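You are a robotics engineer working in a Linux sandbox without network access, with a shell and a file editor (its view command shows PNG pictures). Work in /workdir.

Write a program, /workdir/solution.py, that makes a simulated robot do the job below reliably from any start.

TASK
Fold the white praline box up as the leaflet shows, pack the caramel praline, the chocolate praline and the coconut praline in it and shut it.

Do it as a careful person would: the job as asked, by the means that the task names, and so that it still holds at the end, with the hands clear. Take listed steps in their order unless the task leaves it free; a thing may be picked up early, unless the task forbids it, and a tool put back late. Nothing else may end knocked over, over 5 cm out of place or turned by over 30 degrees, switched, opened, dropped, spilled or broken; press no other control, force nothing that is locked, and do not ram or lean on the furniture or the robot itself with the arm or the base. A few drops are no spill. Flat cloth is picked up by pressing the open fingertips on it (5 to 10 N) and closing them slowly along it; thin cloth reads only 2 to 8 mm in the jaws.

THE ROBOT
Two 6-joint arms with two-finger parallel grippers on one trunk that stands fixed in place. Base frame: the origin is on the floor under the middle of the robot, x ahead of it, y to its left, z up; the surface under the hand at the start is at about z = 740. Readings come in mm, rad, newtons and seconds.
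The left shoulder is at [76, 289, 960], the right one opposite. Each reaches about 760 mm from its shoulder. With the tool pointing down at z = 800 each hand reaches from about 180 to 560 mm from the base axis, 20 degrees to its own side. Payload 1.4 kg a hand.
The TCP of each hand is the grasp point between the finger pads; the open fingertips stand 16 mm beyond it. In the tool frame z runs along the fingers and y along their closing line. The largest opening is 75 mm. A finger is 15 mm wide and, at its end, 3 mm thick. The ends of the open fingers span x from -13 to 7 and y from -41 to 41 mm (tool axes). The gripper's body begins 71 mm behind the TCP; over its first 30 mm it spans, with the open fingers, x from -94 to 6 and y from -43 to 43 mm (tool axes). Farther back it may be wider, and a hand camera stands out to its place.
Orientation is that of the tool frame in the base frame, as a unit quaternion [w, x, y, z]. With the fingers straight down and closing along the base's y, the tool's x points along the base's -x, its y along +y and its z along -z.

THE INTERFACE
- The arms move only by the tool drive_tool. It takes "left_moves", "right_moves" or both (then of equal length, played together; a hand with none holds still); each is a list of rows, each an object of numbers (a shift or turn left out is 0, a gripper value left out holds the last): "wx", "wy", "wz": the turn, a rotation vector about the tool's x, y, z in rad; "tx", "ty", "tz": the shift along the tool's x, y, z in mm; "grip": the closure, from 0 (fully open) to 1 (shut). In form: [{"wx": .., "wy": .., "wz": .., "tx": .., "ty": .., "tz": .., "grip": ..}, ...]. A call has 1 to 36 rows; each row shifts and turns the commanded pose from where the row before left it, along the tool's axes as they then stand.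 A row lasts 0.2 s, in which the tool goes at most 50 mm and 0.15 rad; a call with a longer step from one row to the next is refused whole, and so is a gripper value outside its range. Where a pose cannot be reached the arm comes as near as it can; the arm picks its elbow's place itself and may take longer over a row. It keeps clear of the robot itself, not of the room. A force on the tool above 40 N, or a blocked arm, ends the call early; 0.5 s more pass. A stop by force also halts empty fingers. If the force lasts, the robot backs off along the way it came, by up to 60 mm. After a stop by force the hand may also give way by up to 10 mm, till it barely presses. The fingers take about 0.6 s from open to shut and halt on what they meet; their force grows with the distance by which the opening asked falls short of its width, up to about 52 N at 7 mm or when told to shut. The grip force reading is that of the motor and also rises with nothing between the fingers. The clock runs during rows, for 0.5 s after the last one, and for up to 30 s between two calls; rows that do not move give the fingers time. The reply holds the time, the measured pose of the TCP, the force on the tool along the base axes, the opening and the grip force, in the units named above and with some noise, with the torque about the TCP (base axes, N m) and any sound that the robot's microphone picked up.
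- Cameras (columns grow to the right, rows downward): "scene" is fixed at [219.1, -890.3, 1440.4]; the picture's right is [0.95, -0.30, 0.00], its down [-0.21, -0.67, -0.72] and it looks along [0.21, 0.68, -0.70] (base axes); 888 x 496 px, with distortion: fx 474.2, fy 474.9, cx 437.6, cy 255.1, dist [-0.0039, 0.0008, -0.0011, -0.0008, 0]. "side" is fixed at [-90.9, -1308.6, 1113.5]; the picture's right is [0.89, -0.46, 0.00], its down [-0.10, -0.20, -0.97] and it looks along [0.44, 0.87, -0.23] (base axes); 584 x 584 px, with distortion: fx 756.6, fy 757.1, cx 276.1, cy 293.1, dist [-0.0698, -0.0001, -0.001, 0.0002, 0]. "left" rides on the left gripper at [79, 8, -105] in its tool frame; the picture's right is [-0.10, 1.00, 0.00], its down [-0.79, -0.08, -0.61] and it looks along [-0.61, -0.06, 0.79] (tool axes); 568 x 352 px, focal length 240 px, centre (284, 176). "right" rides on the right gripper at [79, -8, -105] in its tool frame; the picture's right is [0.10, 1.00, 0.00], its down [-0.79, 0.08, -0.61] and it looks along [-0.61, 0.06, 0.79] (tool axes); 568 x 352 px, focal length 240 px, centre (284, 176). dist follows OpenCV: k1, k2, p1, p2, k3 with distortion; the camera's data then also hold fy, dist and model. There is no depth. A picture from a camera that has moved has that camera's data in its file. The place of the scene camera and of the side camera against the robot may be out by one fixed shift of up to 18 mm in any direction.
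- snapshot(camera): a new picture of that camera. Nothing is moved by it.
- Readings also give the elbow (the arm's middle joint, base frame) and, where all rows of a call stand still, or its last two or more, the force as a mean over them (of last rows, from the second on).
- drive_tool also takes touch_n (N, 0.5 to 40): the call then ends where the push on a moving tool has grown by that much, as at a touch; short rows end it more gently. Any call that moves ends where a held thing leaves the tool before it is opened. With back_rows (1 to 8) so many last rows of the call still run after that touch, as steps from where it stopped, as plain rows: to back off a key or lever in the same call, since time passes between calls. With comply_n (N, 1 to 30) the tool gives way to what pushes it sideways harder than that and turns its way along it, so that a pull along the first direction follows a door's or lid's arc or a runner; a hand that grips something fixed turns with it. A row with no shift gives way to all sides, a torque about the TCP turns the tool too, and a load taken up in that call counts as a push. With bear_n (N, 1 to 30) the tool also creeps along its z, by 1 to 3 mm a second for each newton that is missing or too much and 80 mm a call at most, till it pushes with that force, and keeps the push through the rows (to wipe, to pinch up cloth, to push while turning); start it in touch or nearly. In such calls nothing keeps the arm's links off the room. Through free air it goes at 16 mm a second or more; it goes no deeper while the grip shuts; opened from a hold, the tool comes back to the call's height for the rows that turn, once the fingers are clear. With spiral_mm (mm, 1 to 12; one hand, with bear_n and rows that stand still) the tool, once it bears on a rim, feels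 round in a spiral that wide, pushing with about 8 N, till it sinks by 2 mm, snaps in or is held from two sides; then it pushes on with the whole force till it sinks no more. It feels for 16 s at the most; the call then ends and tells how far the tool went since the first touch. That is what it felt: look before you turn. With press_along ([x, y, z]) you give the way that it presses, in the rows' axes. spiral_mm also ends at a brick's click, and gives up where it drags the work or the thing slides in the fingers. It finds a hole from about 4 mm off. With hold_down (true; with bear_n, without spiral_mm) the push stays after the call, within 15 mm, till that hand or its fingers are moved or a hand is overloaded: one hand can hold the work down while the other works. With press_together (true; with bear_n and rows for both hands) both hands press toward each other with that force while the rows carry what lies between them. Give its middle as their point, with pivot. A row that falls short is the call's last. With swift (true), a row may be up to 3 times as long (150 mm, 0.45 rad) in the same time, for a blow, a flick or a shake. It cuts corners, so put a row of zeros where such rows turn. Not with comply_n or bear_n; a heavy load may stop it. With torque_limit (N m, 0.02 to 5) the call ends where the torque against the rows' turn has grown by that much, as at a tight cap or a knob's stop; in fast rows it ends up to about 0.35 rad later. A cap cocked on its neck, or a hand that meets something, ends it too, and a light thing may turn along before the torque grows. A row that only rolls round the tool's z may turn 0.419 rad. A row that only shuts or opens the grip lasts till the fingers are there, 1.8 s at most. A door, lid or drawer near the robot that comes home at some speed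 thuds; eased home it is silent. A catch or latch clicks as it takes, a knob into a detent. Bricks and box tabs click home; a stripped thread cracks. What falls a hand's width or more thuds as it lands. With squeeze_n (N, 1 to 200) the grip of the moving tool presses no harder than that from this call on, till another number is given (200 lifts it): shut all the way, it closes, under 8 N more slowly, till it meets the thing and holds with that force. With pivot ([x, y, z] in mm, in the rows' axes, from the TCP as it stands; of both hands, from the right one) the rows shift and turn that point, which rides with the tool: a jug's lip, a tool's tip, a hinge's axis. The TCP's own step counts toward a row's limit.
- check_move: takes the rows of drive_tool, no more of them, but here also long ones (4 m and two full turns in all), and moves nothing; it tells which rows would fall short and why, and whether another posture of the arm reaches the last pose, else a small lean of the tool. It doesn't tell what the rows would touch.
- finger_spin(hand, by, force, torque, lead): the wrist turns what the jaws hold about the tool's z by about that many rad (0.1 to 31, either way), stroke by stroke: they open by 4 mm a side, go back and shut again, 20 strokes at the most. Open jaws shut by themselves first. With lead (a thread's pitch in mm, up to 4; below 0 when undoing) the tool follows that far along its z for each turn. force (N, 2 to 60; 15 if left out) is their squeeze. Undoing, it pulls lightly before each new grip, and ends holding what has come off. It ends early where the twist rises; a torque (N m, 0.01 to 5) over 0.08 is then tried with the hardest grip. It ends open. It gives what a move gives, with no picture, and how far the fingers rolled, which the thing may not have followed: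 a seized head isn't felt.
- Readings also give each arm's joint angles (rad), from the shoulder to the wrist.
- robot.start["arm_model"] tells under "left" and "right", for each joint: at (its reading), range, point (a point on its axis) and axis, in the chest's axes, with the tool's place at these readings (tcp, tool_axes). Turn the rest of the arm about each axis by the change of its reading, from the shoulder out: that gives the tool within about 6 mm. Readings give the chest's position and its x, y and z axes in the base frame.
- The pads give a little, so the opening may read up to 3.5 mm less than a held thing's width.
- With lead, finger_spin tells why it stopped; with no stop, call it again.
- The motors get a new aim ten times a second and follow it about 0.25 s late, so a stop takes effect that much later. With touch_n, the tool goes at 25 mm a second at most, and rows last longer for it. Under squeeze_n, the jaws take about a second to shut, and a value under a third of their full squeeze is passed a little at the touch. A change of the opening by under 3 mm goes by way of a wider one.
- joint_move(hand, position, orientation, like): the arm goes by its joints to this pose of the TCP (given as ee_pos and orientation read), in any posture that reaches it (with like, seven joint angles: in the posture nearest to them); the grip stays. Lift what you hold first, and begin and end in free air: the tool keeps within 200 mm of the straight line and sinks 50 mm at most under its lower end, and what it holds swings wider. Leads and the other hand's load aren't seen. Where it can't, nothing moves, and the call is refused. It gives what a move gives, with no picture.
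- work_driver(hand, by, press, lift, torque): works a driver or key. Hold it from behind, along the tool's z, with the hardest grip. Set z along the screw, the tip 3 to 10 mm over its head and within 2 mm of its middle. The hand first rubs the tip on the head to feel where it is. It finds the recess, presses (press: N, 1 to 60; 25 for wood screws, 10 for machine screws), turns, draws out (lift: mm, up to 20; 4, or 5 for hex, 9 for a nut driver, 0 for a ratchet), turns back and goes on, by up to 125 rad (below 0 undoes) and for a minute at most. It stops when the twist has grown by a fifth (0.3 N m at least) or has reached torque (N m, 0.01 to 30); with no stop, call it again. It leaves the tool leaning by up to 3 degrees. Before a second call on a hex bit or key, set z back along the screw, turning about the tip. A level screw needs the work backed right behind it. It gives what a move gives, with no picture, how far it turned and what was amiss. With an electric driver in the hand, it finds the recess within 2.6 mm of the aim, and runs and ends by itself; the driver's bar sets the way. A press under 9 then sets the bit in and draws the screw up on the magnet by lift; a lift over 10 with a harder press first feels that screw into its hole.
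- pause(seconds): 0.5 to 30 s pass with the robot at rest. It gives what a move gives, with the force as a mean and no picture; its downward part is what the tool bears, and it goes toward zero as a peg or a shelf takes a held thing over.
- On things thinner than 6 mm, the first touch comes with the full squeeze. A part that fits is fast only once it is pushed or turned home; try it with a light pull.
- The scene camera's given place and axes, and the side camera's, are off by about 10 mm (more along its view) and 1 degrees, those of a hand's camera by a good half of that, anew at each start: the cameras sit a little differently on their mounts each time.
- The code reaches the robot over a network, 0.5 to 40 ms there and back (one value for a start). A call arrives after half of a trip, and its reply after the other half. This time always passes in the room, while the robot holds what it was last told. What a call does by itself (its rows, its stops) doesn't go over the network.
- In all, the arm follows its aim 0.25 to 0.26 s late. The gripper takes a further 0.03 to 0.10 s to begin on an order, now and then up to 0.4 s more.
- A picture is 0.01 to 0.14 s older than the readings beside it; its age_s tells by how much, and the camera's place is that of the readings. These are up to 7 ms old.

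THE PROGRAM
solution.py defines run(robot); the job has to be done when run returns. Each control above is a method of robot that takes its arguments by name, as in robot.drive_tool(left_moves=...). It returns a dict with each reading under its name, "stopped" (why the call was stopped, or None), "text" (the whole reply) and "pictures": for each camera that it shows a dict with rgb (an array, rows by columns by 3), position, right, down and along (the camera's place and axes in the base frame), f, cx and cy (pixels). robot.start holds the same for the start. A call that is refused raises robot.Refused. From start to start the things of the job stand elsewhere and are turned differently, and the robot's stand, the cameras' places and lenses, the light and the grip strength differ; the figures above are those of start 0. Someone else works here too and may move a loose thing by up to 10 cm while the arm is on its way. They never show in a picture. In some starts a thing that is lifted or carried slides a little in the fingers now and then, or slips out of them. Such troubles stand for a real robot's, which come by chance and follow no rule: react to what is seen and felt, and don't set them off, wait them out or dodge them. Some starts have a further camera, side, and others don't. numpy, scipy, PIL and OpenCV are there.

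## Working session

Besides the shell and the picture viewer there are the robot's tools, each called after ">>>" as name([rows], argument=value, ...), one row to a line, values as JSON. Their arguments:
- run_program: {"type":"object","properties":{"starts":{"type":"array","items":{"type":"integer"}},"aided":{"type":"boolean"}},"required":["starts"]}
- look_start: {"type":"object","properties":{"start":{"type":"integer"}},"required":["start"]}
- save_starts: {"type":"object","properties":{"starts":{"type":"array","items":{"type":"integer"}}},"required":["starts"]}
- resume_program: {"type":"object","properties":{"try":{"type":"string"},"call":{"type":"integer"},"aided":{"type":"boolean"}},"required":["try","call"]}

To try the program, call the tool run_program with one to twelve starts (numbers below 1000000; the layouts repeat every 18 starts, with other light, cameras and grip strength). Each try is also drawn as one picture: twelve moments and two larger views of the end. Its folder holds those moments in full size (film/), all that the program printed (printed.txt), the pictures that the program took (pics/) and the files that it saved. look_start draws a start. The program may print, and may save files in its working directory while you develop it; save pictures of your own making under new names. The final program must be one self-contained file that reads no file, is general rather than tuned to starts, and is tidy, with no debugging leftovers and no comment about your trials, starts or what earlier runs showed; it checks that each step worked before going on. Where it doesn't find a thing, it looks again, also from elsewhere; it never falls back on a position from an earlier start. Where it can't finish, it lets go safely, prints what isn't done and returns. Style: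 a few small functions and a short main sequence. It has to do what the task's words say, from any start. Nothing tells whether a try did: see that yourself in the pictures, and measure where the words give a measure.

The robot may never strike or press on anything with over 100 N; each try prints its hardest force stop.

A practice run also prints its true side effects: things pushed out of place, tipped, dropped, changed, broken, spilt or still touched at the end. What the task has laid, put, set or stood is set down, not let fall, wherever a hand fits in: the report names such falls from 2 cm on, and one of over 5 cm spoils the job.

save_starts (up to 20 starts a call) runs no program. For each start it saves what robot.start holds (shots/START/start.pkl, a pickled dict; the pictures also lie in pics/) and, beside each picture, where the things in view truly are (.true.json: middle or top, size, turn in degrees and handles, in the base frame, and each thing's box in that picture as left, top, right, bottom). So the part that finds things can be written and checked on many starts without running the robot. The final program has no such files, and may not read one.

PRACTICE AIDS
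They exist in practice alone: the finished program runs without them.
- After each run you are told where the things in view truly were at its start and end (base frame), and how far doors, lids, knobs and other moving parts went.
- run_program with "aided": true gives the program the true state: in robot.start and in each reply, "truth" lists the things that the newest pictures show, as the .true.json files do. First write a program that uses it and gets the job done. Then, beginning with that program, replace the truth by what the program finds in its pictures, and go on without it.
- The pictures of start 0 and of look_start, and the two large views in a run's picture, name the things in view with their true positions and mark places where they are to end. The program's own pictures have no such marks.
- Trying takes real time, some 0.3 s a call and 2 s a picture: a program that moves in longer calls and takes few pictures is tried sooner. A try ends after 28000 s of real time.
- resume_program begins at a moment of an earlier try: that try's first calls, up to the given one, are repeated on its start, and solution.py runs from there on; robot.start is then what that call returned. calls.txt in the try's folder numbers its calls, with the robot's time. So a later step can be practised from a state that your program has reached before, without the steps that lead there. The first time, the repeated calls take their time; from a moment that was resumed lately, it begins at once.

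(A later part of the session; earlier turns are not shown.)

>>> run_program(starts=[0,2,3,4,5,6,7,8,9,10,16,17], aided=true)

```text
start 0: the program crashed; ended at 2 s after 3 calls; force stops 0; side effects: none; picture: runs/062_start0/film.png
truly, at the start (base frame, mm): white praline box middle [493.0, -252.0, 741.0], turned 154.0 degrees; caramel praline middle [463.0, 53.0, 758.0], turned -160.0 degrees; white praline box inside top [493.0, -253.0, 743.0], turned 154.0 degrees; chocolate praline middle [436.0, 128.0, 758.0], turned -120.0 degrees; coconut praline middle [408.0, 203.0, 758.0], turned -80.0 degrees; praline board middle [436.0, 128.0, 745.0], turned 20.0 degrees; white praline box right front ear middle [440.0, -84.0, 741.0], turned to -0.0 degrees (shut 90.0, open 0.0); white praline box right side middle [384.0, -199.0, 741.0], turned to 0.0 degrees (shut 90.0, open 0.0); white praline box right back ear middle [329.0, -313.0, 741.0], turned to 0.0 degrees (shut 90.0, open 0.0); white praline box inner wall middle [573.0, -87.0, 741.0], turned to 0.0 degrees (shut 90.0, open 0.0); white praline box wall top middle [561.0, -112.0, 741.0], turned to -0.0 degrees (shut 90.0, open 0.0); white praline box front wall middle [549.0, -138.0, 741.0], turned to -0.0 degrees (shut 90.0, open 0.0); white praline box back wall middle [438.0, -366.0, 741.0], turned to -0.0 degrees (shut 90.0, open 0.0); white praline box right lid wing middle [283.0, -430.0, 741.0], turned to 0.0 degrees (shut 90.0, open 0.0); white praline box lid middle [385.0, -475.0, 741.0], turned to 0.0 degrees (shut 90.0, open 0.0); white praline box left side middle [603.0, -305.0, 741.0], turned to 0.0 degrees (shut 90.0, open 0.0)
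truly, at the end (base frame, mm): white praline box middle [493.0, -252.0, 741.0], turned 154.0 degrees; caramel praline middle [463.0, 53.0, 758.0], turned -160.0 degrees; white praline box inside top [493.0, -253.0, 743.0], turned 154.0 degrees; chocolate praline middle [436.0, 128.0, 758.0], turned -120.0 degrees; coconut praline middle [408.0, 203.0, 758.0], turned -80.0 degrees; white praline box right side middle [384.0, -199.0, 741.0], turned to 0.0 degrees (shut 90.0, open 0.0); white praline box right front ear middle [440.0, -84.0, 741.0], turned to -0.0 degrees (shut 90.0, open 0.0); white praline box right back ear middle [329.0, -313.0, 741.0], turned to 0.0 degrees (shut 90.0, open 0.0); praline board middle [436.0, 128.0, 745.0], turned 20.0 degrees; white praline box front wall middle [549.0, -138.0, 741.0], turned to -0.0 degrees (shut 90.0, open 0.0); white praline box back wall middle [438.0, -366.0, 741.0], turned to -0.0 degrees (shut 90.0, open 0.0); white praline box wall top middle [561.0, -112.0, 741.0], turned to -0.0 degrees (shut 90.0, open 0.0); white praline box right lid wing middle [283.0, -430.0, 741.0], turned to 0.0 degrees (shut 90.0, open 0.0); white praline box inner wall middle [573.0, -87.0, 741.0], turned to 0.0 degrees (shut 90.0, open 0.0); white praline box lid middle [385.0, -475.0, 741.0], turned to 0.0 degrees (shut 90.0, open 0.0); white praline box left side middle [603.0, -305.0, 741.0], turned to 0.0 degrees (shut 90.0, open 0.0)
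truly, parts that move: white praline box right front ear turns from 90 (shut) to 0 (open) degrees: -0 at the start, -0 to -0 on the way, -0 at the end; white praline box right side turns from 90 (shut) to 0 (open) degrees: 0 at the start, 0 to 0 on the way, 0 at the end; white praline box right back ear turns from 90 (shut) to 0 (open) degrees: 0 at the start, 0 to 0 on the way, 0 at the end; white praline box inner wall turns from 90 (shut) to 0 (open) degrees: 0 at the start, 0 to 0 on the way, 0 at the end; white praline box wall top turns from 90 (shut) to 0 (open) degrees: -0 at the start, -0 to -0 on the way, -0 at the end; white praline box front wall turns from 90 (shut) to 0 (open) degrees: -0 at the start, -0 to -0 on the way, -0 at the end; white praline box back wall turns from 90 (shut) to 0 (open) degrees: -0 at the start, -0 to -0 on the way, -0 at the end; white praline box right lid wing turns from 90 (shut) to 0 (open) degrees: 0 at the start, 0 to 0 on the way, 0 at the end
Traceback (most recent call last):
  File "solution.py", line 272, in run
    v(L,300,330,230,-10); v(L,400,450,230,-90)
    ~^^^^^^^^^^^^^^^^^^^
  File "solution.py", line 271, in v
    out.append(dict(h=a.name,p=r['pictures'][a.name],q=a.joints()-a.slack,truth=r.get('truth'),t=r['clock']))
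                                                                                                 ~^^^^^^^^^
KeyError: 'clock'

start 2: the program crashed; ended at 2 s after 3 calls; force stops 0; side effects: none; picture: runs/062_start2/film.png
truly, at the start (base frame, mm): white praline box middle [312.0, -199.0, 741.0], turned 152.0 degrees; caramel praline middle [481.0, 121.0, 758.0], turned -88.0 degrees; white praline box inside top [312.0, -200.0, 743.0], turned 152.0 degrees; chocolate praline middle [401.0, 118.0, 758.0], turned -48.0 degrees; coconut praline middle [321.0, 115.0, 758.0], turned -8.0 degrees; praline board middle [401.0, 118.0, 745.0], turned 92.0 degrees; white praline box right front ear middle [265.0, -29.0, 741.0], turned to -0.0 degrees (shut 90.0, open 0.0); white praline box inner wall middle [398.0, -37.0, 741.0], turned to 0.0 degrees (shut 90.0, open 0.0); white praline box wall top middle [385.0, -62.0, 741.0], turned to -0.0 degrees (shut 90.0, open 0.0); white praline box front wall middle [372.0, -87.0, 741.0], turned to -0.0 degrees (shut 90.0, open 0.0); white praline box right side middle [205.0, -141.0, 741.0], turned to 0.0 degrees (shut 90.0, open 0.0); white praline box left side middle [420.0, -256.0, 741.0], turned to 0.0 degrees (shut 90.0, open 0.0); white praline box back wall middle [253.0, -310.0, 741.0], turned to -0.0 degrees (shut 90.0, open 0.0); white praline box left front ear middle [480.0, -143.0, 741.0], turned to -0.0 degrees (shut 90.0, open 0.0); white praline box left back ear middle [360.0, -367.0, 741.0], turned to 0.0 degrees (shut 90.0, open 0.0); red napkin middle [551.0, 310.0, 753.0], its own corners [[619.0, 294.0, 741.0], [626.0, 374.0, 751.0], [450.0, 289.0, 741.0], [558.0, 210.0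, 742.0]], 35% lying open
truly, at the end (base frame, mm): white praline box middle [312.0, -199.0, 741.0], turned 152.0 degrees; caramel praline middle [481.0, 121.0, 758.0], turned -88.0 degrees; white praline box inside top [312.0, -200.0, 743.0], turned 152.0 degrees; chocolate praline middle [401.0, 118.0, 758.0], turned -48.0 degrees; coconut praline middle [321.0, 115.0, 758.0], turned -8.0 degrees; white praline box front wall middle [372.0, -87.0, 741.0], turned to -0.0 degrees (shut 90.0, open 0.0); white praline box right side middle [205.0, -141.0, 741.0], turned to 0.0 degrees (shut 90.0, open 0.0); white praline box right front ear middle [265.0, -29.0, 741.0], turned to -0.0 degrees (shut 90.0, open 0.0); white praline box wall top middle [385.0, -62.0, 741.0], turned to -0.0 degrees (shut 90.0, open 0.0); white praline box inner wall middle [398.0, -37.0, 741.0], turned to 0.0 degrees (shut 90.0, open 0.0); white praline box left side middle [420.0, -256.0, 741.0], turned to 0.0 degrees (shut 90.0, open 0.0); white praline box back wall middle [253.0, -310.0, 741.0], turned to -0.0 degrees (shut 90.0, open 0.0); white praline box left front ear middle [480.0, -143.0, 741.0], turned to -0.0 degrees (shut 90.0, open 0.0); praline board middle [401.0, 118.0, 745.0], turned 92.0 degrees; red napkin middle [551.0, 310.0, 753.0], its own corners [[619.0, 294.0, 741.0], [626.0, 374.0, 751.0], [450.0, 289.0, 741.0], [558.0, 210.0, 742.0]], 35% lying open; white praline box left back ear middle [360.0, -367.0, 741.0], turned to 0.0 degrees (shut 90.0, open 0.0)
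truly, parts that move: white praline box right front ear turns from 90 (shut) to 0 (open) degrees: -0 at the start, -0 to -0 on the way, -0 at the end; white praline box inner wall turns from 90 (shut) to 0 (open) degrees: 0 at the start, 0 to 0 on the way, 0 at the end; white praline box wall top turns from 90 (shut) to 0 (open) degrees: -0 at the start, -0 to -0 on the way, -0 at the end; white praline box front wall turns from 90 (shut) to 0 (open) degrees: -0 at the start, -0 to -0 on the way, -0 at the end; white praline box right side turns from 90 (shut) to 0 (open) degrees: 0 at the start, 0 to 0 on the way, 0 at the end; white praline box left side turns from 90 (shut) to 0 (open) degrees: 0 at the start, 0 to 0 on the way, 0 at the end; white praline box back wall turns from 90 (shut) to 0 (open) degrees: -0 at the start, -0 to -0 on the way, -0 at the end; white praline box left front ear turns from 90 (shut) to 0 (open) degrees: -0 at the start, -0 to -0 on the way, -0 at the end
Traceback (most recent call last):
  File "solution.py", line 272, in run
    v(L,300,330,230,-10); v(L,400,450,230,-90)
    ~^^^^^^^^^^^^^^^^^^^
  File "solution.py", line 271, in v
    out.append(dict(h=a.name,p=r['pictures'][a.name],q=a.joints()-a.slack,truth=r.get('truth'),t=r['clock']))
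                                                                                                 ~^^^^^^^^^
KeyError: 'clock'

start 3: the program crashed; ended at 2 s after 3 calls; force stops 0; side effects: none; picture: runs/062_start3/film.png
truly, at the start (base frame, mm): white praline box middle [288.0, -202.0, 741.0], turned -164.0 degrees; caramel praline middle [338.0, 266.0, 758.0], turned 6.0 degrees; white praline box inside top [289.0, -203.0, 743.0], turned -164.0 degrees; chocolate praline middle [346.0, 187.0, 758.0], turned 46.0 degrees; coconut praline middle [355.0, 107.0, 758.0], turned 86.0 degrees; white praline box front wall middle [253.0, -80.0, 741.0], turned to -0.0 degrees (shut 90.0, open 0.0); white praline box left front ear middle [369.0, -45.0, 741.0], turned to -0.0 degrees (shut 90.0, open 0.0); white praline box wall top middle [245.0, -53.0, 741.0], turned to -0.0 degrees (shut 90.0, open 0.0); white praline box inner wall middle [237.0, -26.0, 741.0], turned to 0.0 degrees (shut 90.0, open 0.0); white praline box left side middle [405.0, -167.0, 741.0], turned to 0.0 degrees (shut 90.0, open 0.0); praline board middle [346.0, 187.0, 745.0], turned -174.0 degrees; white praline box right side middle [172.0, -236.0, 741.0], turned to 0.0 degrees (shut 90.0, open 0.0); white praline box back wall middle [324.0, -323.0, 741.0], turned to -0.0 degrees (shut 90.0, open 0.0); white praline box left back ear middle [440.0, -289.0, 741.0], turned to 0.0 degrees (shut 90.0, open 0.0); white praline box right back ear middle [207.0, -357.0, 741.0], turned to 0.0 degrees (shut 90.0, open 0.0); praline box leaflet middle [649.0, -212.0, 873.0], turned -77.0 degrees
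truly, at the end (base frame, mm): white praline box middle [288.0, -202.0, 741.0], turned -164.0 degrees; caramel praline middle [338.0, 266.0, 758.0], turned 6.0 degrees; white praline box inside top [289.0, -203.0, 743.0], turned -164.0 degrees; chocolate praline middle [346.0, 187.0, 758.0], turned 46.0 degrees; coconut praline middle [355.0, 107.0, 758.0], turned 86.0 degrees; white praline box front wall middle [253.0, -80.0, 741.0], turned to -0.0 degrees (shut 90.0, open 0.0); white praline box left front ear middle [369.0, -45.0, 741.0], turned to -0.0 degrees (shut 90.0, open 0.0); white praline box wall top middle [245.0, -53.0, 741.0], turned to -0.0 degrees (shut 90.0, open 0.0); white praline box inner wall middle [237.0, -26.0, 741.0], turned to 0.0 degrees (shut 90.0, open 0.0); white praline box left side middle [405.0, -167.0, 741.0], turned to 0.0 degrees (shut 90.0, open 0.0); white praline box right side middle [172.0, -236.0, 741.0], turned to 0.0 degrees (shut 90.0, open 0.0); praline board middle [346.0, 187.0, 745.0], turned -174.0 degrees; white praline box back wall middle [324.0, -323.0, 741.0], turned to -0.0 degrees (shut 90.0, open 0.0); white praline box left back ear middle [440.0, -289.0, 741.0], turned to 0.0 degrees (shut 90.0, open 0.0); white praline box right back ear middle [207.0, -357.0, 741.0], turned to 0.0 degrees (shut 90.0, open 0.0); red napkin middle [551.0, 310.0, 753.0], its own corners [[619.0, 294.0, 741.0], [626.0, 374.0, 751.0], [450.0, 289.0, 741.0], [558.0, 210.0, 742.0]], 35% lying open
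truly, parts that move: white praline box front wall turns from 90 (shut) to 0 (open) degrees: -0 at the start, -0 to -0 on the way, -0 at the end; white praline box left front ear turns from 90 (shut) to 0 (open) degrees: -0 at the start, -0 to -0 on the way, -0 at the end; white praline box wall top turns from 90 (shut) to 0 (open) degrees: -0 at the start, -0 to -0 on the way, -0 at the end; white praline box inner wall turns from 90 (shut) to 0 (open) degrees: 0 at the start, 0 to 0 on the way, 0 at the end; white praline box left side turns from 90 (shut) to 0 (open) degrees: 0 at the start, 0 to 0 on the way, 0 at the end; white praline box right side turns from 90 (shut) to 0 (open) degrees: 0 at the start, 0 to 0 on the way, 0 at the end; white praline box back wall turns from 90 (shut) to 0 (open) degrees: -0 at the start, -0 to -0 on the way, -0 at the end; white praline box left back ear turns from 90 (shut) to 0 (open) degrees: 0 at the start, 0 to 0 on the way, 0 at the end
Traceback (most recent call last):
  File "solution.py", line 272, in run
    v(L,300,330,230,-10); v(L,400,450,230,-90)
    ~^^^^^^^^^^^^^^^^^^^
  File "solution.py", line 271, in v
    out.append(dict(h=a.name,p=r['pictures'][a.name],q=a.joints()-a.slack,truth=r.get('truth'),t=r['clock']))
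                                                                                                 ~^^^^^^^^^
KeyError: 'clock'

start 4: the program crashed; ended at 2 s after 3 calls; force stops 0; side effects: none; picture: runs/062_start4/film.png
truly, at the start (base frame, mm): white praline box middle [483.0, -75.0, 741.0], turned 168.0 degrees; caramel praline middle [741.0, 232.0, 758.0], turned -86.0 degrees; white praline box inside top [483.0, -76.0, 743.0], turned 168.0 degrees; chocolate praline middle [662.0, 227.0, 758.0], turned -46.0 degrees; coconut praline middle [582.0, 222.0, 758.0], turned -6.0 degrees; white praline box right side middle [364.0, -49.0, 741.0], turned to 0.0 degrees (shut 90.0, open 0.0); white praline box right back ear middle [338.0, -172.0, 741.0], turned to 0.0 degrees (shut 90.0, open 0.0); white praline box right front ear middle [391.0, 76.0, 741.0], turned to -0.0 degrees (shut 90.0, open 0.0); white praline box inner wall middle [522.0, 104.0, 741.0], turned to 0.0 degrees (shut 90.0, open 0.0); white praline box wall top middle [516.0, 77.0, 741.0], turned to -0.0 degrees (shut 90.0, open 0.0); white praline box back wall middle [456.0, -198.0, 741.0], turned to -0.0 degrees (shut 90.0, open 0.0); white praline box front wall middle [510.0, 49.0, 741.0], turned to -0.0 degrees (shut 90.0, open 0.0); white praline box right lid wing middle [321.0, -297.0, 741.0], turned to 0.0 degrees (shut 90.0, open 0.0); white praline box lid middle [431.0, -317.0, 741.0], turned to -0.0 degrees (shut 90.0, open 0.0); praline board middle [662.0, 227.0, 745.0], turned 94.0 degrees; white praline box left side middle [602.0, -100.0, 741.0], turned to 0.0 degrees (shut 90.0, open 0.0)
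truly, at the end (base frame, mm): white praline box middle [483.0, -75.0, 741.0], turned 168.0 degrees; caramel praline middle [741.0, 232.0, 758.0], turned -86.0 degrees; white praline box inside top [483.0, -76.0, 743.0], turned 168.0 degrees; chocolate praline middle [662.0, 227.0, 758.0], turned -46.0 degrees; coconut praline middle [582.0, 222.0, 758.0], turned -6.0 degrees; white praline box right side middle [364.0, -49.0, 741.0], turned to 0.0 degrees (shut 90.0, open 0.0); white praline box right back ear middle [338.0, -172.0, 741.0], turned to 0.0 degrees (shut 90.0, open 0.0); white praline box right front ear middle [391.0, 76.0, 741.0], turned to -0.0 degrees (shut 90.0, open 0.0); white praline box back wall middle [456.0, -198.0, 741.0], turned to -0.0 degrees (shut 90.0, open 0.0); white praline box front wall middle [510.0, 49.0, 741.0], turned to -0.0 degrees (shut 90.0, open 0.0); white praline box wall top middle [516.0, 77.0, 741.0], turned to -0.0 degrees (shut 90.0, open 0.0); white praline box right lid wing middle [321.0, -297.0, 741.0], turned to 0.0 degrees (shut 90.0, open 0.0); white praline box inner wall middle [522.0, 104.0, 741.0], turned to 0.0 degrees (shut 90.0, open 0.0); white praline box lid middle [431.0, -317.0, 741.0], turned to -0.0 degrees (shut 90.0, open 0.0); white praline box left side middle [602.0, -100.0, 741.0], turned to 0.0 degrees (shut 90.0, open 0.0); white praline box left back ear middle [575.0, -224.0, 741.0], turned to 0.0 degrees (shut 90.0, open 0.0)
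truly, parts that move: white praline box right side turns from 90 (shut) to 0 (open) degrees: 0 at the start, 0 to 0 on the way, 0 at the end; white praline box right back ear turns from 90 (shut) to 0 (open) degrees: 0 at the start, 0 to 0 on the way, 0 at the end; white praline box right front ear turns from 90 (shut) to 0 (open) degrees: -0 at the start, -0 to -0 on the way, -0 at the end; white praline box inner wall turns from 90 (shut) to 0 (open) degrees: 0 at the start, 0 to 0 on the way, 0 at the end; white praline box wall top turns from 90 (shut) to 0 (open) degrees: -0 at the start, -0 to -0 on the way, -0 at the end; white praline box back wall turns from 90 (shut) to 0 (open) degrees: -0 at the start, -0 to -0 on the way, -0 at the end; white praline box front wall turns from 90 (shut) to 0 (open) degrees: -0 at the start, -0 to -0 on the way, -0 at the end; white praline box right lid wing turns from 90 (shut) to 0 (open) degrees: 0 at the start, 0 to 0 on the way, 0 at the end
Traceback (most recent call last):
  File "solution.py", line 272, in run
    v(L,300,330,230,-10); v(L,400,450,230,-90)
    ~^^^^^^^^^^^^^^^^^^^
  File "solution.py", line 271, in v
    out.append(dict(h=a.name,p=r['pictures'][a.name],q=a.joints()-a.slack,truth=r.get('truth'),t=r['clock']))
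                                                                                                 ~^^^^^^^^^
KeyError: 'clock'

start 5: the program crashed; ended at 2 s after 3 calls; force stops 0; side effects: none; picture: runs/062_start5/film.png
truly, at the start (base frame, mm): white praline box middle [434.0, -189.0, 741.0], turned 151.0 degrees; caramel praline middle [306.0, 178.0, 758.0], turned 51.0 degrees; white praline box inside top [433.0, -190.0, 743.0], turned 151.0 degrees; chocolate praline middle [368.0, 127.0, 758.0], turned 91.0 degrees; coconut praline middle [430.0, 77.0, 758.0], turned 131.0 degrees; white praline box right side middle [328.0, -130.0, 741.0], turned to 0.0 degrees (shut 90.0, open 0.0); white praline box right back ear middle [267.0, -240.0, 741.0], turned to 0.0 degrees (shut 90.0, open 0.0); white praline box right front ear middle [390.0, -18.0, 741.0], turned to -0.0 degrees (shut 90.0, open 0.0); white praline box back wall middle [373.0, -300.0, 741.0], turned to -0.0 degrees (shut 90.0, open 0.0); white praline box front wall middle [495.0, -78.0, 741.0], turned to -0.0 degrees (shut 90.0, open 0.0); white praline box wall top middle [509.0, -53.0, 741.0], turned to -0.0 degrees (shut 90.0, open 0.0); white praline box right lid wing middle [214.0, -355.0, 741.0], turned to 0.0 degrees (shut 90.0, open 0.0); white praline box inner wall middle [523.0, -29.0, 741.0], turned to 0.0 degrees (shut 90.0, open 0.0); white praline box left side middle [540.0, -248.0, 741.0], turned to 0.0 degrees (shut 90.0, open 0.0); white praline box lid middle [314.0, -406.0, 741.0], turned to -0.0 degrees (shut 90.0, open 0.0); white praline box left back ear middle [479.0, -358.0, 741.0], turned to 0.0 degrees (shut 90.0, open 0.0)
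truly, at the end (base frame, mm): white praline box middle [434.0, -189.0, 741.0], turned 151.0 degrees; caramel praline middle [306.0, 178.0, 758.0], turned 51.0 degrees; white praline box inside top [433.0, -190.0, 743.0], turned 151.0 degrees; chocolate praline middle [368.0, 127.0, 758.0], turned 91.0 degrees; coconut praline middle [430.0, 77.0, 758.0], turned 131.0 degrees; white praline box right side middle [328.0, -130.0, 741.0], turned to 0.0 degrees (shut 90.0, open 0.0); white praline box right back ear middle [267.0, -240.0, 741.0], turned to 0.0 degrees (shut 90.0, open 0.0); white praline box right front ear middle [390.0, -18.0, 741.0], turned to -0.0 degrees (shut 90.0, open 0.0); white praline box back wall middle [373.0, -300.0, 741.0], turned to -0.0 degrees (shut 90.0, open 0.0); white praline box front wall middle [495.0, -78.0, 741.0], turned to -0.0 degrees (shut 90.0, open 0.0); praline board middle [368.0, 127.0, 745.0], turned -129.0 degrees; white praline box wall top middle [509.0, -53.0, 741.0], turned to -0.0 degrees (shut 90.0, open 0.0); white praline box right lid wing middle [214.0, -355.0, 741.0], turned to 0.0 degrees (shut 90.0, open 0.0); white praline box inner wall middle [523.0, -29.0, 741.0], turned to 0.0 degrees (shut 90.0, open 0.0); white praline box left side middle [540.0, -248.0, 741.0], turned to 0.0 degrees (shut 90.0, open 0.0); white praline box lid middle [314.0, -406.0, 741.0], turned to -0.0 degrees (shut 90.0, open 0.0)
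truly, parts that move: white praline box right side turns from 90 (shut) to 0 (open) degrees: 0 at the start, 0 to 0 on the way, 0 at the end; white praline box right back ear turns from 90 (shut) to 0 (open) degrees: 0 at the start, 0 to 0 on the way, 0 at the end; white praline box right front ear turns from 90 (shut) to 0 (open) degrees: -0 at the start, -0 to -0 on the way, -0 at the end; white praline box back wall turns from 90 (shut) to 0 (open) degrees: -0 at the start, -0 to -0 on the way, -0 at the end; white praline box front wall turns from 90 (shut) to 0 (open) degrees: -0 at the start, -0 to -0 on the way, -0 at the end; white praline box wall top turns from 90 (shut) to 0 (open) degrees: -0 at the start, -0 to -0 on the way, -0 at the end; white praline box right lid wing turns from 90 (shut) to 0 (open) degrees: 0 at the start, 0 to 0 on the way, 0 at the end; white praline box inner wall turns from 90 (shut) to 0 (open) degrees: 0 at the start, 0 to 0 on the way, 0 at the end
Traceback (most recent call last):
  File "solution.py", line 272, in run
    v(L,300,330,230,-10); v(L,400,450,230,-90)
    ~^^^^^^^^^^^^^^^^^^^
  File "solution.py", line 271, in v
    out.append(dict(h=a.name,p=r['pictures'][a.name],q=a.joints()-a.slack,truth=r.get('truth'),t=r['clock']))
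                                                                                                 ~^^^^^^^^^
KeyError: 'clock'

start 6: the program crashed; ended at 2 s after 3 calls; force stops 0; side effects: none; picture: runs/062_start6/film.png
truly, at the start (base frame, mm): white praline box middle [424.0, -199.0, 741.0], turned 153.0 degrees; caramel praline middle [424.0, 173.0, 758.0], turned -51.0 degrees; white praline box inside top [423.0, -200.0, 743.0], turned 153.0 degrees; chocolate praline middle [362.0, 123.0, 758.0], turned -11.0 degrees; coconut praline middle [300.0, 72.0, 758.0], turned 29.0 degrees; praline board middle [362.0, 123.0, 745.0], turned 129.0 degrees; white praline box right side middle [316.0, -143.0, 741.0], turned to 0.0 degrees (shut 90.0, open 0.0); white praline box right back ear middle [258.0, -255.0, 741.0], turned to 0.0 degrees (shut 90.0, open 0.0); white praline box right front ear middle [375.0, -30.0, 741.0], turned to -0.0 degrees (shut 90.0, open 0.0); white praline box back wall middle [365.0, -311.0, 741.0], turned to -0.0 degrees (shut 90.0, open 0.0); white praline box front wall middle [482.0, -86.0, 741.0], turned to -0.0 degrees (shut 90.0, open 0.0); white praline box wall top middle [495.0, -61.0, 741.0], turned to -0.0 degrees (shut 90.0, open 0.0); white praline box right lid wing middle [209.0, -371.0, 741.0], turned to 0.0 degrees (shut 90.0, open 0.0); white praline box inner wall middle [508.0, -36.0, 741.0], turned to 0.0 degrees (shut 90.0, open 0.0); white praline box left side middle [532.0, -255.0, 741.0], turned to 0.0 degrees (shut 90.0, open 0.0); white praline box lid middle [310.0, -419.0, 741.0], turned to -0.0 degrees (shut 90.0, open 0.0)
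truly, at the end (base frame, mm): white praline box middle [424.0, -199.0, 741.0], turned 153.0 degrees; caramel praline middle [424.0, 173.0, 758.0], turned -51.0 degrees; white praline box inside top [423.0, -200.0, 743.0], turned 153.0 degrees; chocolate praline middle [362.0, 123.0, 758.0], turned -11.0 degrees; coconut praline middle [300.0, 72.0, 758.0], turned 29.0 degrees; white praline box right side middle [316.0, -143.0, 741.0], turned to 0.0 degrees (shut 90.0, open 0.0); white praline box right back ear middle [258.0, -255.0, 741.0], turned to 0.0 degrees (shut 90.0, open 0.0); white praline box right front ear middle [375.0, -30.0, 741.0], turned to -0.0 degrees (shut 90.0, open 0.0); white praline box back wall middle [365.0, -311.0, 741.0], turned to -0.0 degrees (shut 90.0, open 0.0); white praline box front wall middle [482.0, -86.0, 741.0], turned to -0.0 degrees (shut 90.0, open 0.0); white praline box wall top middle [495.0, -61.0, 741.0], turned to -0.0 degrees (shut 90.0, open 0.0); praline board middle [362.0, 123.0, 745.0], turned 129.0 degrees; white praline box right lid wing middle [209.0, -371.0, 741.0], turned to 0.0 degrees (shut 90.0, open 0.0); white praline box inner wall middle [508.0, -36.0, 741.0], turned to 0.0 degrees (shut 90.0, open 0.0); white praline box left side middle [532.0, -255.0, 741.0], turned to 0.0 degrees (shut 90.0, open 0.0); white praline box lid middle [310.0, -419.0, 741.0], turned to -0.0 degrees (shut 90.0, open 0.0)
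truly, parts that move: white praline box right side turns from 90 (shut) to 0 (open) degrees: 0 at the start, 0 to 0 on the way, 0 at the end; white praline box right back ear turns from 90 (shut) to 0 (open) degrees: 0 at the start, 0 to 0 on the way, 0 at the end; white praline box right front ear turns from 90 (shut) to 0 (open) degrees: -0 at the start, -0 to -0 on the way, -0 at the end; white praline box back wall turns from 90 (shut) to 0 (open) degrees: -0 at the start, -0 to -0 on the way, -0 at the end; white praline box front wall turns from 90 (shut) to 0 (open) degrees: -0 at the start, -0 to -0 on the way, -0 at the end; white praline box wall top turns from 90 (shut) to 0 (open) degrees: -0 at the start, -0 to -0 on the way, -0 at the end; white praline box right lid wing turns from 90 (shut) to 0 (open) degrees: 0 at the start, 0 to 0 on the way, 0 at the end; white praline box inner wall turns from 90 (shut) to 0 (open) degrees: 0 at the start, 0 to 0 on the way, 0 at the end
Traceback (most recent call last):
  File "solution.py", line 272, in run
    v(L,300,330,230,-10); v(L,400,450,230,-90)
    ~^^^^^^^^^^^^^^^^^^^
  File "solution.py", line 271, in v
    out.append(dict(h=a.name,p=r['pictures'][a.name],q=a.joints()-a.slack,truth=r.get('truth'),t=r['clock']))
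                                                                                                 ~^^^^^^^^^
KeyError: 'clock'

start 7: the program crashed; ended at 2 s after 3 calls; force stops 0; side effects: none; picture: runs/062_start7/film.png
truly, at the start (base frame, mm): white praline box middle [386.0, -9.0, 741.0], turned 172.0 degrees; caramel praline middle [342.0, 279.0, 758.0], turned 76.0 degrees; white praline box inside top [386.0, -10.0, 743.0], turned 172.0 degrees; chocolate praline middle [419.0, 259.0, 758.0], turned 116.0 degrees; coconut praline middle [497.0, 239.0, 758.0], turned 156.0 degrees; white praline box right side middle [265.0, 8.0, 741.0], turned to 0.0 degrees (shut 90.0, open 0.0); white praline box right back ear middle [248.0, -117.0, 741.0], turned to 0.0 degrees (shut 90.0, open 0.0); white praline box right front ear middle [283.0, 134.0, 741.0], turned to -0.0 degrees (shut 90.0, open 0.0); white praline box back wall middle [369.0, -134.0, 741.0], turned to -0.0 degrees (shut 90.0, open 0.0); praline board middle [419.0, 259.0, 745.0], turned -104.0 degrees; white praline box front wall middle [403.0, 117.0, 741.0], turned to -0.0 degrees (shut 90.0, open 0.0); white praline box inner wall middle [411.0, 173.0, 741.0], turned to 0.0 degrees (shut 90.0, open 0.0); white praline box wall top middle [407.0, 145.0, 741.0], turned to -0.0 degrees (shut 90.0, open 0.0); white praline box left side middle [506.0, -25.0, 741.0], turned to 0.0 degrees (shut 90.0, open 0.0); white praline box right lid wing middle [241.0, -243.0, 741.0], turned to 0.0 degrees (shut 90.0, open 0.0); white praline box left back ear middle [489.0, -150.0, 741.0], turned to 0.0 degrees (shut 90.0, open 0.0)
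truly, at the end (base frame, mm): white praline box middle [386.0, -9.0, 741.0], turned 172.0 degrees; caramel praline middle [342.0, 279.0, 758.0], turned 76.0 degrees; white praline box inside top [386.0, -10.0, 743.0], turned 172.0 degrees; chocolate praline middle [419.0, 259.0, 758.0], turned 116.0 degrees; coconut praline middle [497.0, 239.0, 758.0], turned 156.0 degrees; white praline box right side middle [265.0, 8.0, 741.0], turned to 0.0 degrees (shut 90.0, open 0.0); white praline box right back ear middle [248.0, -117.0, 741.0], turned to 0.0 degrees (shut 90.0, open 0.0); white praline box right front ear middle [283.0, 134.0, 741.0], turned to -0.0 degrees (shut 90.0, open 0.0); white praline box back wall middle [369.0, -134.0, 741.0], turned to -0.0 degrees (shut 90.0, open 0.0); white praline box front wall middle [403.0, 117.0, 741.0], turned to -0.0 degrees (shut 90.0, open 0.0); praline board middle [419.0, 259.0, 745.0], turned -104.0 degrees; white praline box wall top middle [407.0, 145.0, 741.0], turned to -0.0 degrees (shut 90.0, open 0.0); white praline box inner wall middle [411.0, 173.0, 741.0], turned to 0.0 degrees (shut 90.0, open 0.0); white praline box left side middle [506.0, -25.0, 741.0], turned to 0.0 degrees (shut 90.0, open 0.0); white praline box right lid wing middle [241.0, -243.0, 741.0], turned to 0.0 degrees (shut 90.0, open 0.0); white praline box left back ear middle [489.0, -150.0, 741.0], turned to 0.0 degrees (shut 90.0, open 0.0)
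truly, parts that move: white praline box right side turns from 90 (shut) to 0 (open) degrees: 0 at the start, 0 to 0 on the way, 0 at the end; white praline box right back ear turns from 90 (shut) to 0 (open) degrees: 0 at the start, 0 to 0 on the way, 0 at the end; white praline box right front ear turns from 90 (shut) to 0 (open) degrees: -0 at the start, -0 to -0 on the way, -0 at the end; white praline box back wall turns from 90 (shut) to 0 (open) degrees: -0 at the start, -0 to -0 on the way, -0 at the end; white praline box front wall turns from 90 (shut) to 0 (open) degrees: -0 at the start, -0 to -0 on the way, -0 at the end; white praline box inner wall turns from 90 (shut) to 0 (open) degrees: 0 at the start, 0 to 0 on the way, 0 at the end; white praline box wall top turns from 90 (shut) to 0 (open) degrees: -0 at the start, -0 to -0 on the way, -0 at the end; white praline box left side turns from 90 (shut) to 0 (open) degrees: 0 at the start, 0 to 0 on the way, 0 at the end
Traceback (most recent call last):
  File "solution.py", line 272, in run
    v(L,300,330,230,-10); v(L,400,450,230,-90)
    ~^^^^^^^^^^^^^^^^^^^
  File "solution.py", line 271, in v
    out.append(dict(h=a.name,p=r['pictures'][a.name],q=a.joints()-a.slack,truth=r.get('truth'),t=r['clock']))
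                                                                                                 ~^^^^^^^^^
KeyError: 'clock'

start 8: the program crashed; ended at 2 s after 3 calls; force stops 0; side effects: none; picture: runs/062_start8/film.png
truly, at the start (base frame, mm): white praline box middle [498.0, -171.0, 741.0], turned 158.0 degrees; caramel praline middle [420.0, 169.0, 758.0], turned 102.0 degrees; white praline box inside top [498.0, -172.0, 743.0], turned 158.0 degrees; chocolate praline middle [498.0, 186.0, 758.0], turned 142.0 degrees; coconut praline middle [577.0, 203.0, 758.0], turned -178.0 degrees; white praline box right side middle [386.0, -125.0, 741.0], turned to 0.0 degrees (shut 90.0, open 0.0); white praline box right back ear middle [339.0, -242.0, 741.0], turned to 0.0 degrees (shut 90.0, open 0.0); white praline box right front ear middle [433.0, -7.0, 741.0], turned to -0.0 degrees (shut 90.0, open 0.0); white praline box back wall middle [451.0, -288.0, 741.0], turned to -0.0 degrees (shut 90.0, open 0.0); white praline box right lid wing middle [301.0, -362.0, 741.0], turned to 0.0 degrees (shut 90.0, open 0.0); white praline box front wall middle [546.0, -53.0, 741.0], turned to -0.0 degrees (shut 90.0, open 0.0); white praline box wall top middle [556.0, -27.0, 741.0], turned to -0.0 degrees (shut 90.0, open 0.0); white praline box inner wall middle [567.0, -1.0, 741.0], turned to 0.0 degrees (shut 90.0, open 0.0); white praline box lid middle [406.0, -401.0, 741.0], turned to 0.0 degrees (shut 90.0, open 0.0); white praline box left side middle [611.0, -216.0, 741.0], turned to 0.0 degrees (shut 90.0, open 0.0); white praline box left back ear middle [564.0, -333.0, 741.0], turned to 0.0 degrees (shut 90.0, open 0.0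)
truly, at the end (base frame, mm): white praline box middle [498.0, -171.0, 741.0], turned 158.0 degrees; caramel praline middle [420.0, 169.0, 758.0], turned 102.0 degrees; white praline box inside top [498.0, -172.0, 743.0], turned 158.0 degrees; chocolate praline middle [498.0, 186.0, 758.0], turned 142.0 degrees; coconut praline middle [577.0, 203.0, 758.0], turned -178.0 degrees; white praline box right side middle [386.0, -125.0, 741.0], turned to 0.0 degrees (shut 90.0, open 0.0); white praline box right back ear middle [339.0, -242.0, 741.0], turned to 0.0 degrees (shut 90.0, open 0.0); white praline box right front ear middle [433.0, -7.0, 741.0], turned to -0.0 degrees (shut 90.0, open 0.0); white praline box back wall middle [451.0, -288.0, 741.0], turned to -0.0 degrees (shut 90.0, open 0.0); white praline box right lid wing middle [301.0, -362.0, 741.0], turned to 0.0 degrees (shut 90.0, open 0.0); white praline box front wall middle [546.0, -53.0, 741.0], turned to -0.0 degrees (shut 90.0, open 0.0); praline board middle [498.0, 186.0, 745.0], turned -78.0 degrees; white praline box wall top middle [556.0, -27.0, 741.0], turned to -0.0 degrees (shut 90.0, open 0.0); white praline box inner wall middle [567.0, -1.0, 741.0], turned to 0.0 degrees (shut 90.0, open 0.0); white praline box lid middle [406.0, -401.0, 741.0], turned to 0.0 degrees (shut 90.0, open 0.0); white praline box left side middle [611.0, -216.0, 741.0], turned to 0.0 degrees (shut 90.0, open 0.0)
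truly, parts that move: white praline box right side turns from 90 (shut) to 0 (open) degrees: 0 at the start, 0 to 0 on the way, 0 at the end; white praline box right back ear turns from 90 (shut) to 0 (open) degrees: 0 at the start, 0 to 0 on the way, 0 at the end; white praline box right front ear turns from 90 (shut) to 0 (open) degrees: -0 at the start, -0 to -0 on the way, -0 at the end; white praline box back wall turns from 90 (shut) to 0 (open) degrees: -0 at the start, -0 to -0 on the way, -0 at the end; white praline box right lid wing turns from 90 (shut) to 0 (open) degrees: 0 at the start, 0 to 0 on the way, 0 at the end; white praline box front wall turns from 90 (shut) to 0 (open) degrees: -0 at the start, -0 to -0 on the way, -0 at the end; white praline box wall top turns from 90 (shut) to 0 (open) degrees: -0 at the start, -0 to -0 on the way, -0 at the end; white praline box inner wall turns from 90 (shut) to 0 (open) degrees: 0 at the start, 0 to 0 on the way, 0 at the end
Traceback (most recent call last):
  File "solution.py", line 272, in run
    v(L,300,330,230,-10); v(L,400,450,230,-90)
    ~^^^^^^^^^^^^^^^^^^^
  File "solution.py", line 271, in v
    out.append(dict(h=a.name,p=r['pictures'][a.name],q=a.joints()-a.slack,truth=r.get('truth'),t=r['clock']))
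                                                                                                 ~^^^^^^^^^
KeyError: 'clock'

start 9: the program crashed; ended at 2 s after 3 calls; force stops 0; side effects: none; picture: runs/062_start9/film.png
truly, at the start (base frame, mm): white praline box middle [430.0, -209.0, 741.0], turned -152.0 degrees; caramel praline middle [390.0, 89.0, 758.0], turned 90.0 degrees; white praline box inside top [431.0, -210.0, 743.0], turned -152.0 degrees; chocolate praline middle [470.0, 90.0, 758.0], turned 130.0 degrees; coconut praline middle [550.0, 90.0, 758.0], turned 170.0 degrees; white praline box right side middle [322.0, -266.0, 741.0], turned to 0.0 degrees (shut 90.0, open 0.0); white praline box right front ear middle [263.0, -153.0, 741.0], turned to -0.0 degrees (shut 90.0, open 0.0); white praline box front wall middle [370.0, -97.0, 741.0], turned to -0.0 degrees (shut 90.0, open 0.0); white praline box wall top middle [357.0, -72.0, 741.0], turned to -0.0 degrees (shut 90.0, open 0.0); praline board middle [470.0, 90.0, 745.0], turned -90.0 degrees; white praline box inner wall middle [344.0, -47.0, 741.0], turned to 0.0 degrees (shut 90.0, open 0.0); white praline box right back ear middle [382.0, -377.0, 741.0], turned to 0.0 degrees (shut 90.0, open 0.0); white praline box back wall middle [490.0, -320.0, 741.0], turned to -0.0 degrees (shut 90.0, open 0.0); white praline box left side middle [537.0, -151.0, 741.0], turned to 0.0 degrees (shut 90.0, open 0.0); white praline box left front ear middle [477.0, -39.0, 741.0], turned to -0.0 degrees (shut 90.0, open 0.0); white praline box left back ear middle [596.0, -263.0, 741.0], turned to 0.0 degrees (shut 90.0, open 0.0)
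truly, at the end (base frame, mm): white praline box middle [430.0, -209.0, 741.0], turned -152.0 degrees; caramel praline middle [390.0, 89.0, 758.0], turned 90.0 degrees; white praline box inside top [431.0, -210.0, 743.0], turned -152.0 degrees; chocolate praline middle [470.0, 90.0, 758.0], turned 130.0 degrees; coconut praline middle [550.0, 90.0, 758.0], turned 170.0 degrees; white praline box right side middle [322.0, -266.0, 741.0], turned to 0.0 degrees (shut 90.0, open 0.0); white praline box right front ear middle [263.0, -153.0, 741.0], turned to -0.0 degrees (shut 90.0, open 0.0); white praline box front wall middle [370.0, -97.0, 741.0], turned to -0.0 degrees (shut 90.0, open 0.0); white praline box wall top middle [357.0, -72.0, 741.0], turned to -0.0 degrees (shut 90.0, open 0.0); white praline box inner wall middle [344.0, -47.0, 741.0], turned to 0.0 degrees (shut 90.0, open 0.0); white praline box right back ear middle [382.0, -377.0, 741.0], turned to 0.0 degrees (shut 90.0, open 0.0); white praline box back wall middle [490.0, -320.0, 741.0], turned to -0.0 degrees (shut 90.0, open 0.0); white praline box left side middle [537.0, -151.0, 741.0], turned to 0.0 degrees (shut 90.0, open 0.0); white praline box left front ear middle [477.0, -39.0, 741.0], turned to -0.0 degrees (shut 90.0, open 0.0); white praline box left back ear middle [596.0, -263.0, 741.0], turned to 0.0 degrees (shut 90.0, open 0.0); praline board middle [470.0, 90.0, 745.0], turned -90.0 degrees
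truly, parts that move: white praline box right side turns from 90 (shut) to 0 (open) degrees: 0 at the start, 0 to 0 on the way, 0 at the end; white praline box right front ear turns from 90 (shut) to 0 (open) degrees: -0 at the start, -0 to -0 on the way, -0 at the end; white praline box front wall turns from 90 (shut) to 0 (open) degrees: -0 at the start, -0 to -0 on the way, -0 at the end; white praline box wall top turns from 90 (shut) to 0 (open) degrees: -0 at the start, -0 to -0 on the way, -0 at the end; white praline box inner wall turns from 90 (shut) to 0 (open) degrees: 0 at the start, 0 to 0 on the way, 0 at the end; white praline box right back ear turns from 90 (shut) to 0 (open) degrees: 0 at the start, 0 to 0 on the way, 0 at the end; white praline box back wall turns from 90 (shut) to 0 (open) degrees: -0 at the start, -0 to -0 on the way, -0 at the end; white praline box left side turns from 90 (shut) to 0 (open) degrees: 0 at the start, 0 to 0 on the way, 0 at the end
Traceback (most recent call last):
  File "solution.py", line 272, in run
    v(L,300,330,230,-10); v(L,400,450,230,-90)
    ~^^^^^^^^^^^^^^^^^^^
  File "solution.py", line 271, in v
    out.append(dict(h=a.name,p=r['pictures'][a.name],q=a.joints()-a.slack,truth=r.get('truth'),t=r['clock']))
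                                                                                                 ~^^^^^^^^^
KeyError: 'clock'

start 10: the program crashed; ended at 2 s after 3 calls; force stops 0; side effects: none; picture: runs/062_start10/film.png
truly, at the start (base frame, mm): white praline box middle [467.0, -289.0, 741.0], turned -170.0 degrees; caramel praline middle [446.0, 72.0, 758.0], turned 82.0 degrees; white praline box inside top [467.0, -290.0, 743.0], turned -170.0 degrees; chocolate praline middle [526.0, 61.0, 758.0], turned 122.0 degrees; coconut praline middle [605.0, 49.0, 758.0], turned 162.0 degrees; white praline box right side middle [347.0, -309.0, 741.0], turned to 0.0 degrees (shut 90.0, open 0.0); white praline box right front ear middle [326.0, -183.0, 741.0], turned to -0.0 degrees (shut 90.0, open 0.0); white praline box front wall middle [446.0, -164.0, 741.0], turned to -0.0 degrees (shut 90.0, open 0.0); white praline box wall top middle [441.0, -136.0, 741.0], turned to -0.0 degrees (shut 90.0, open 0.0); white praline box right back ear middle [368.0, -433.0, 741.0], turned to 0.0 degrees (shut 90.0, open 0.0); white praline box inner wall middle [436.0, -108.0, 741.0], turned to 0.0 degrees (shut 90.0, open 0.0); white praline box back wall middle [488.0, -414.0, 741.0], turned to -0.0 degrees (shut 90.0, open 0.0); white praline box left side middle [587.0, -268.0, 741.0], turned to 0.0 degrees (shut 90.0, open 0.0); white praline box left front ear middle [565.0, -143.0, 741.0], turned to -0.0 degrees (shut 90.0, open 0.0); white praline box right lid wing middle [398.0, -555.0, 741.0], turned to 0.0 degrees (shut 90.0, open 0.0); white praline box left back ear middle [608.0, -393.0, 741.0], turned to 0.0 degrees (shut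 90.0, open 0.0)
truly, at the end (base frame, mm): white praline box middle [467.0, -289.0, 741.0], turned -170.0 degrees; caramel praline middle [446.0, 72.0, 758.0], turned 82.0 degrees; white praline box inside top [467.0, -290.0, 743.0], turned -170.0 degrees; chocolate praline middle [526.0, 61.0, 758.0], turned 122.0 degrees; coconut praline middle [605.0, 49.0, 758.0], turned 162.0 degrees; white praline box right side middle [347.0, -309.0, 741.0], turned to 0.0 degrees (shut 90.0, open 0.0); white praline box right front ear middle [326.0, -183.0, 741.0], turned to -0.0 degrees (shut 90.0, open 0.0); white praline box front wall middle [446.0, -164.0, 741.0], turned to -0.0 degrees (shut 90.0, open 0.0); white praline box wall top middle [441.0, -136.0, 741.0], turned to -0.0 degrees (shut 90.0, open 0.0); white praline box right back ear middle [368.0, -433.0, 741.0], turned to 0.0 degrees (shut 90.0, open 0.0); white praline box inner wall middle [436.0, -108.0, 741.0], turned to 0.0 degrees (shut 90.0, open 0.0); white praline box back wall middle [488.0, -414.0, 741.0], turned to -0.0 degrees (shut 90.0, open 0.0); white praline box left side middle [587.0, -268.0, 741.0], turned to 0.0 degrees (shut 90.0, open 0.0); white praline box left front ear middle [565.0, -143.0, 741.0], turned to -0.0 degrees (shut 90.0, open 0.0); white praline box right lid wing middle [398.0, -555.0, 741.0], turned to 0.0 degrees (shut 90.0, open 0.0); white praline box left back ear middle [608.0, -393.0, 741.0], turned to 0.0 degrees (shut 90.0, open 0.0)
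truly, parts that move: white praline box right side turns from 90 (shut) to 0 (open) degrees: 0 at the start, 0 to 0 on the way, 0 at the end; white praline box right front ear turns from 90 (shut) to 0 (open) degrees: -0 at the start, -0 to -0 on the way, -0 at the end; white praline box front wall turns from 90 (shut) to 0 (open) degrees: -0 at the start, -0 to -0 on the way, -0 at the end; white praline box wall top turns from 90 (shut) to 0 (open) degrees: -0 at the start, -0 to -0 on the way, -0 at the end; white praline box right back ear turns from 90 (shut) to 0 (open) degrees: 0 at the start, 0 to 0 on the way, 0 at the end; white praline box inner wall turns from 90 (shut) to 0 (open) degrees: 0 at the start, 0 to 0 on the way, 0 at the end; white praline box back wall turns from 90 (shut) to 0 (open) degrees: -0 at the start, -0 to -0 on the way, -0 at the end; white praline box left side turns from 90 (shut) to 0 (open) degrees: 0 at the start, 0 to 0 on the way, 0 at the end
Traceback (most recent call last):
  File "solution.py", line 272, in run
    v(L,300,330,230,-10); v(L,400,450,230,-90)
    ~^^^^^^^^^^^^^^^^^^^
  File "solution.py", line 271, in v
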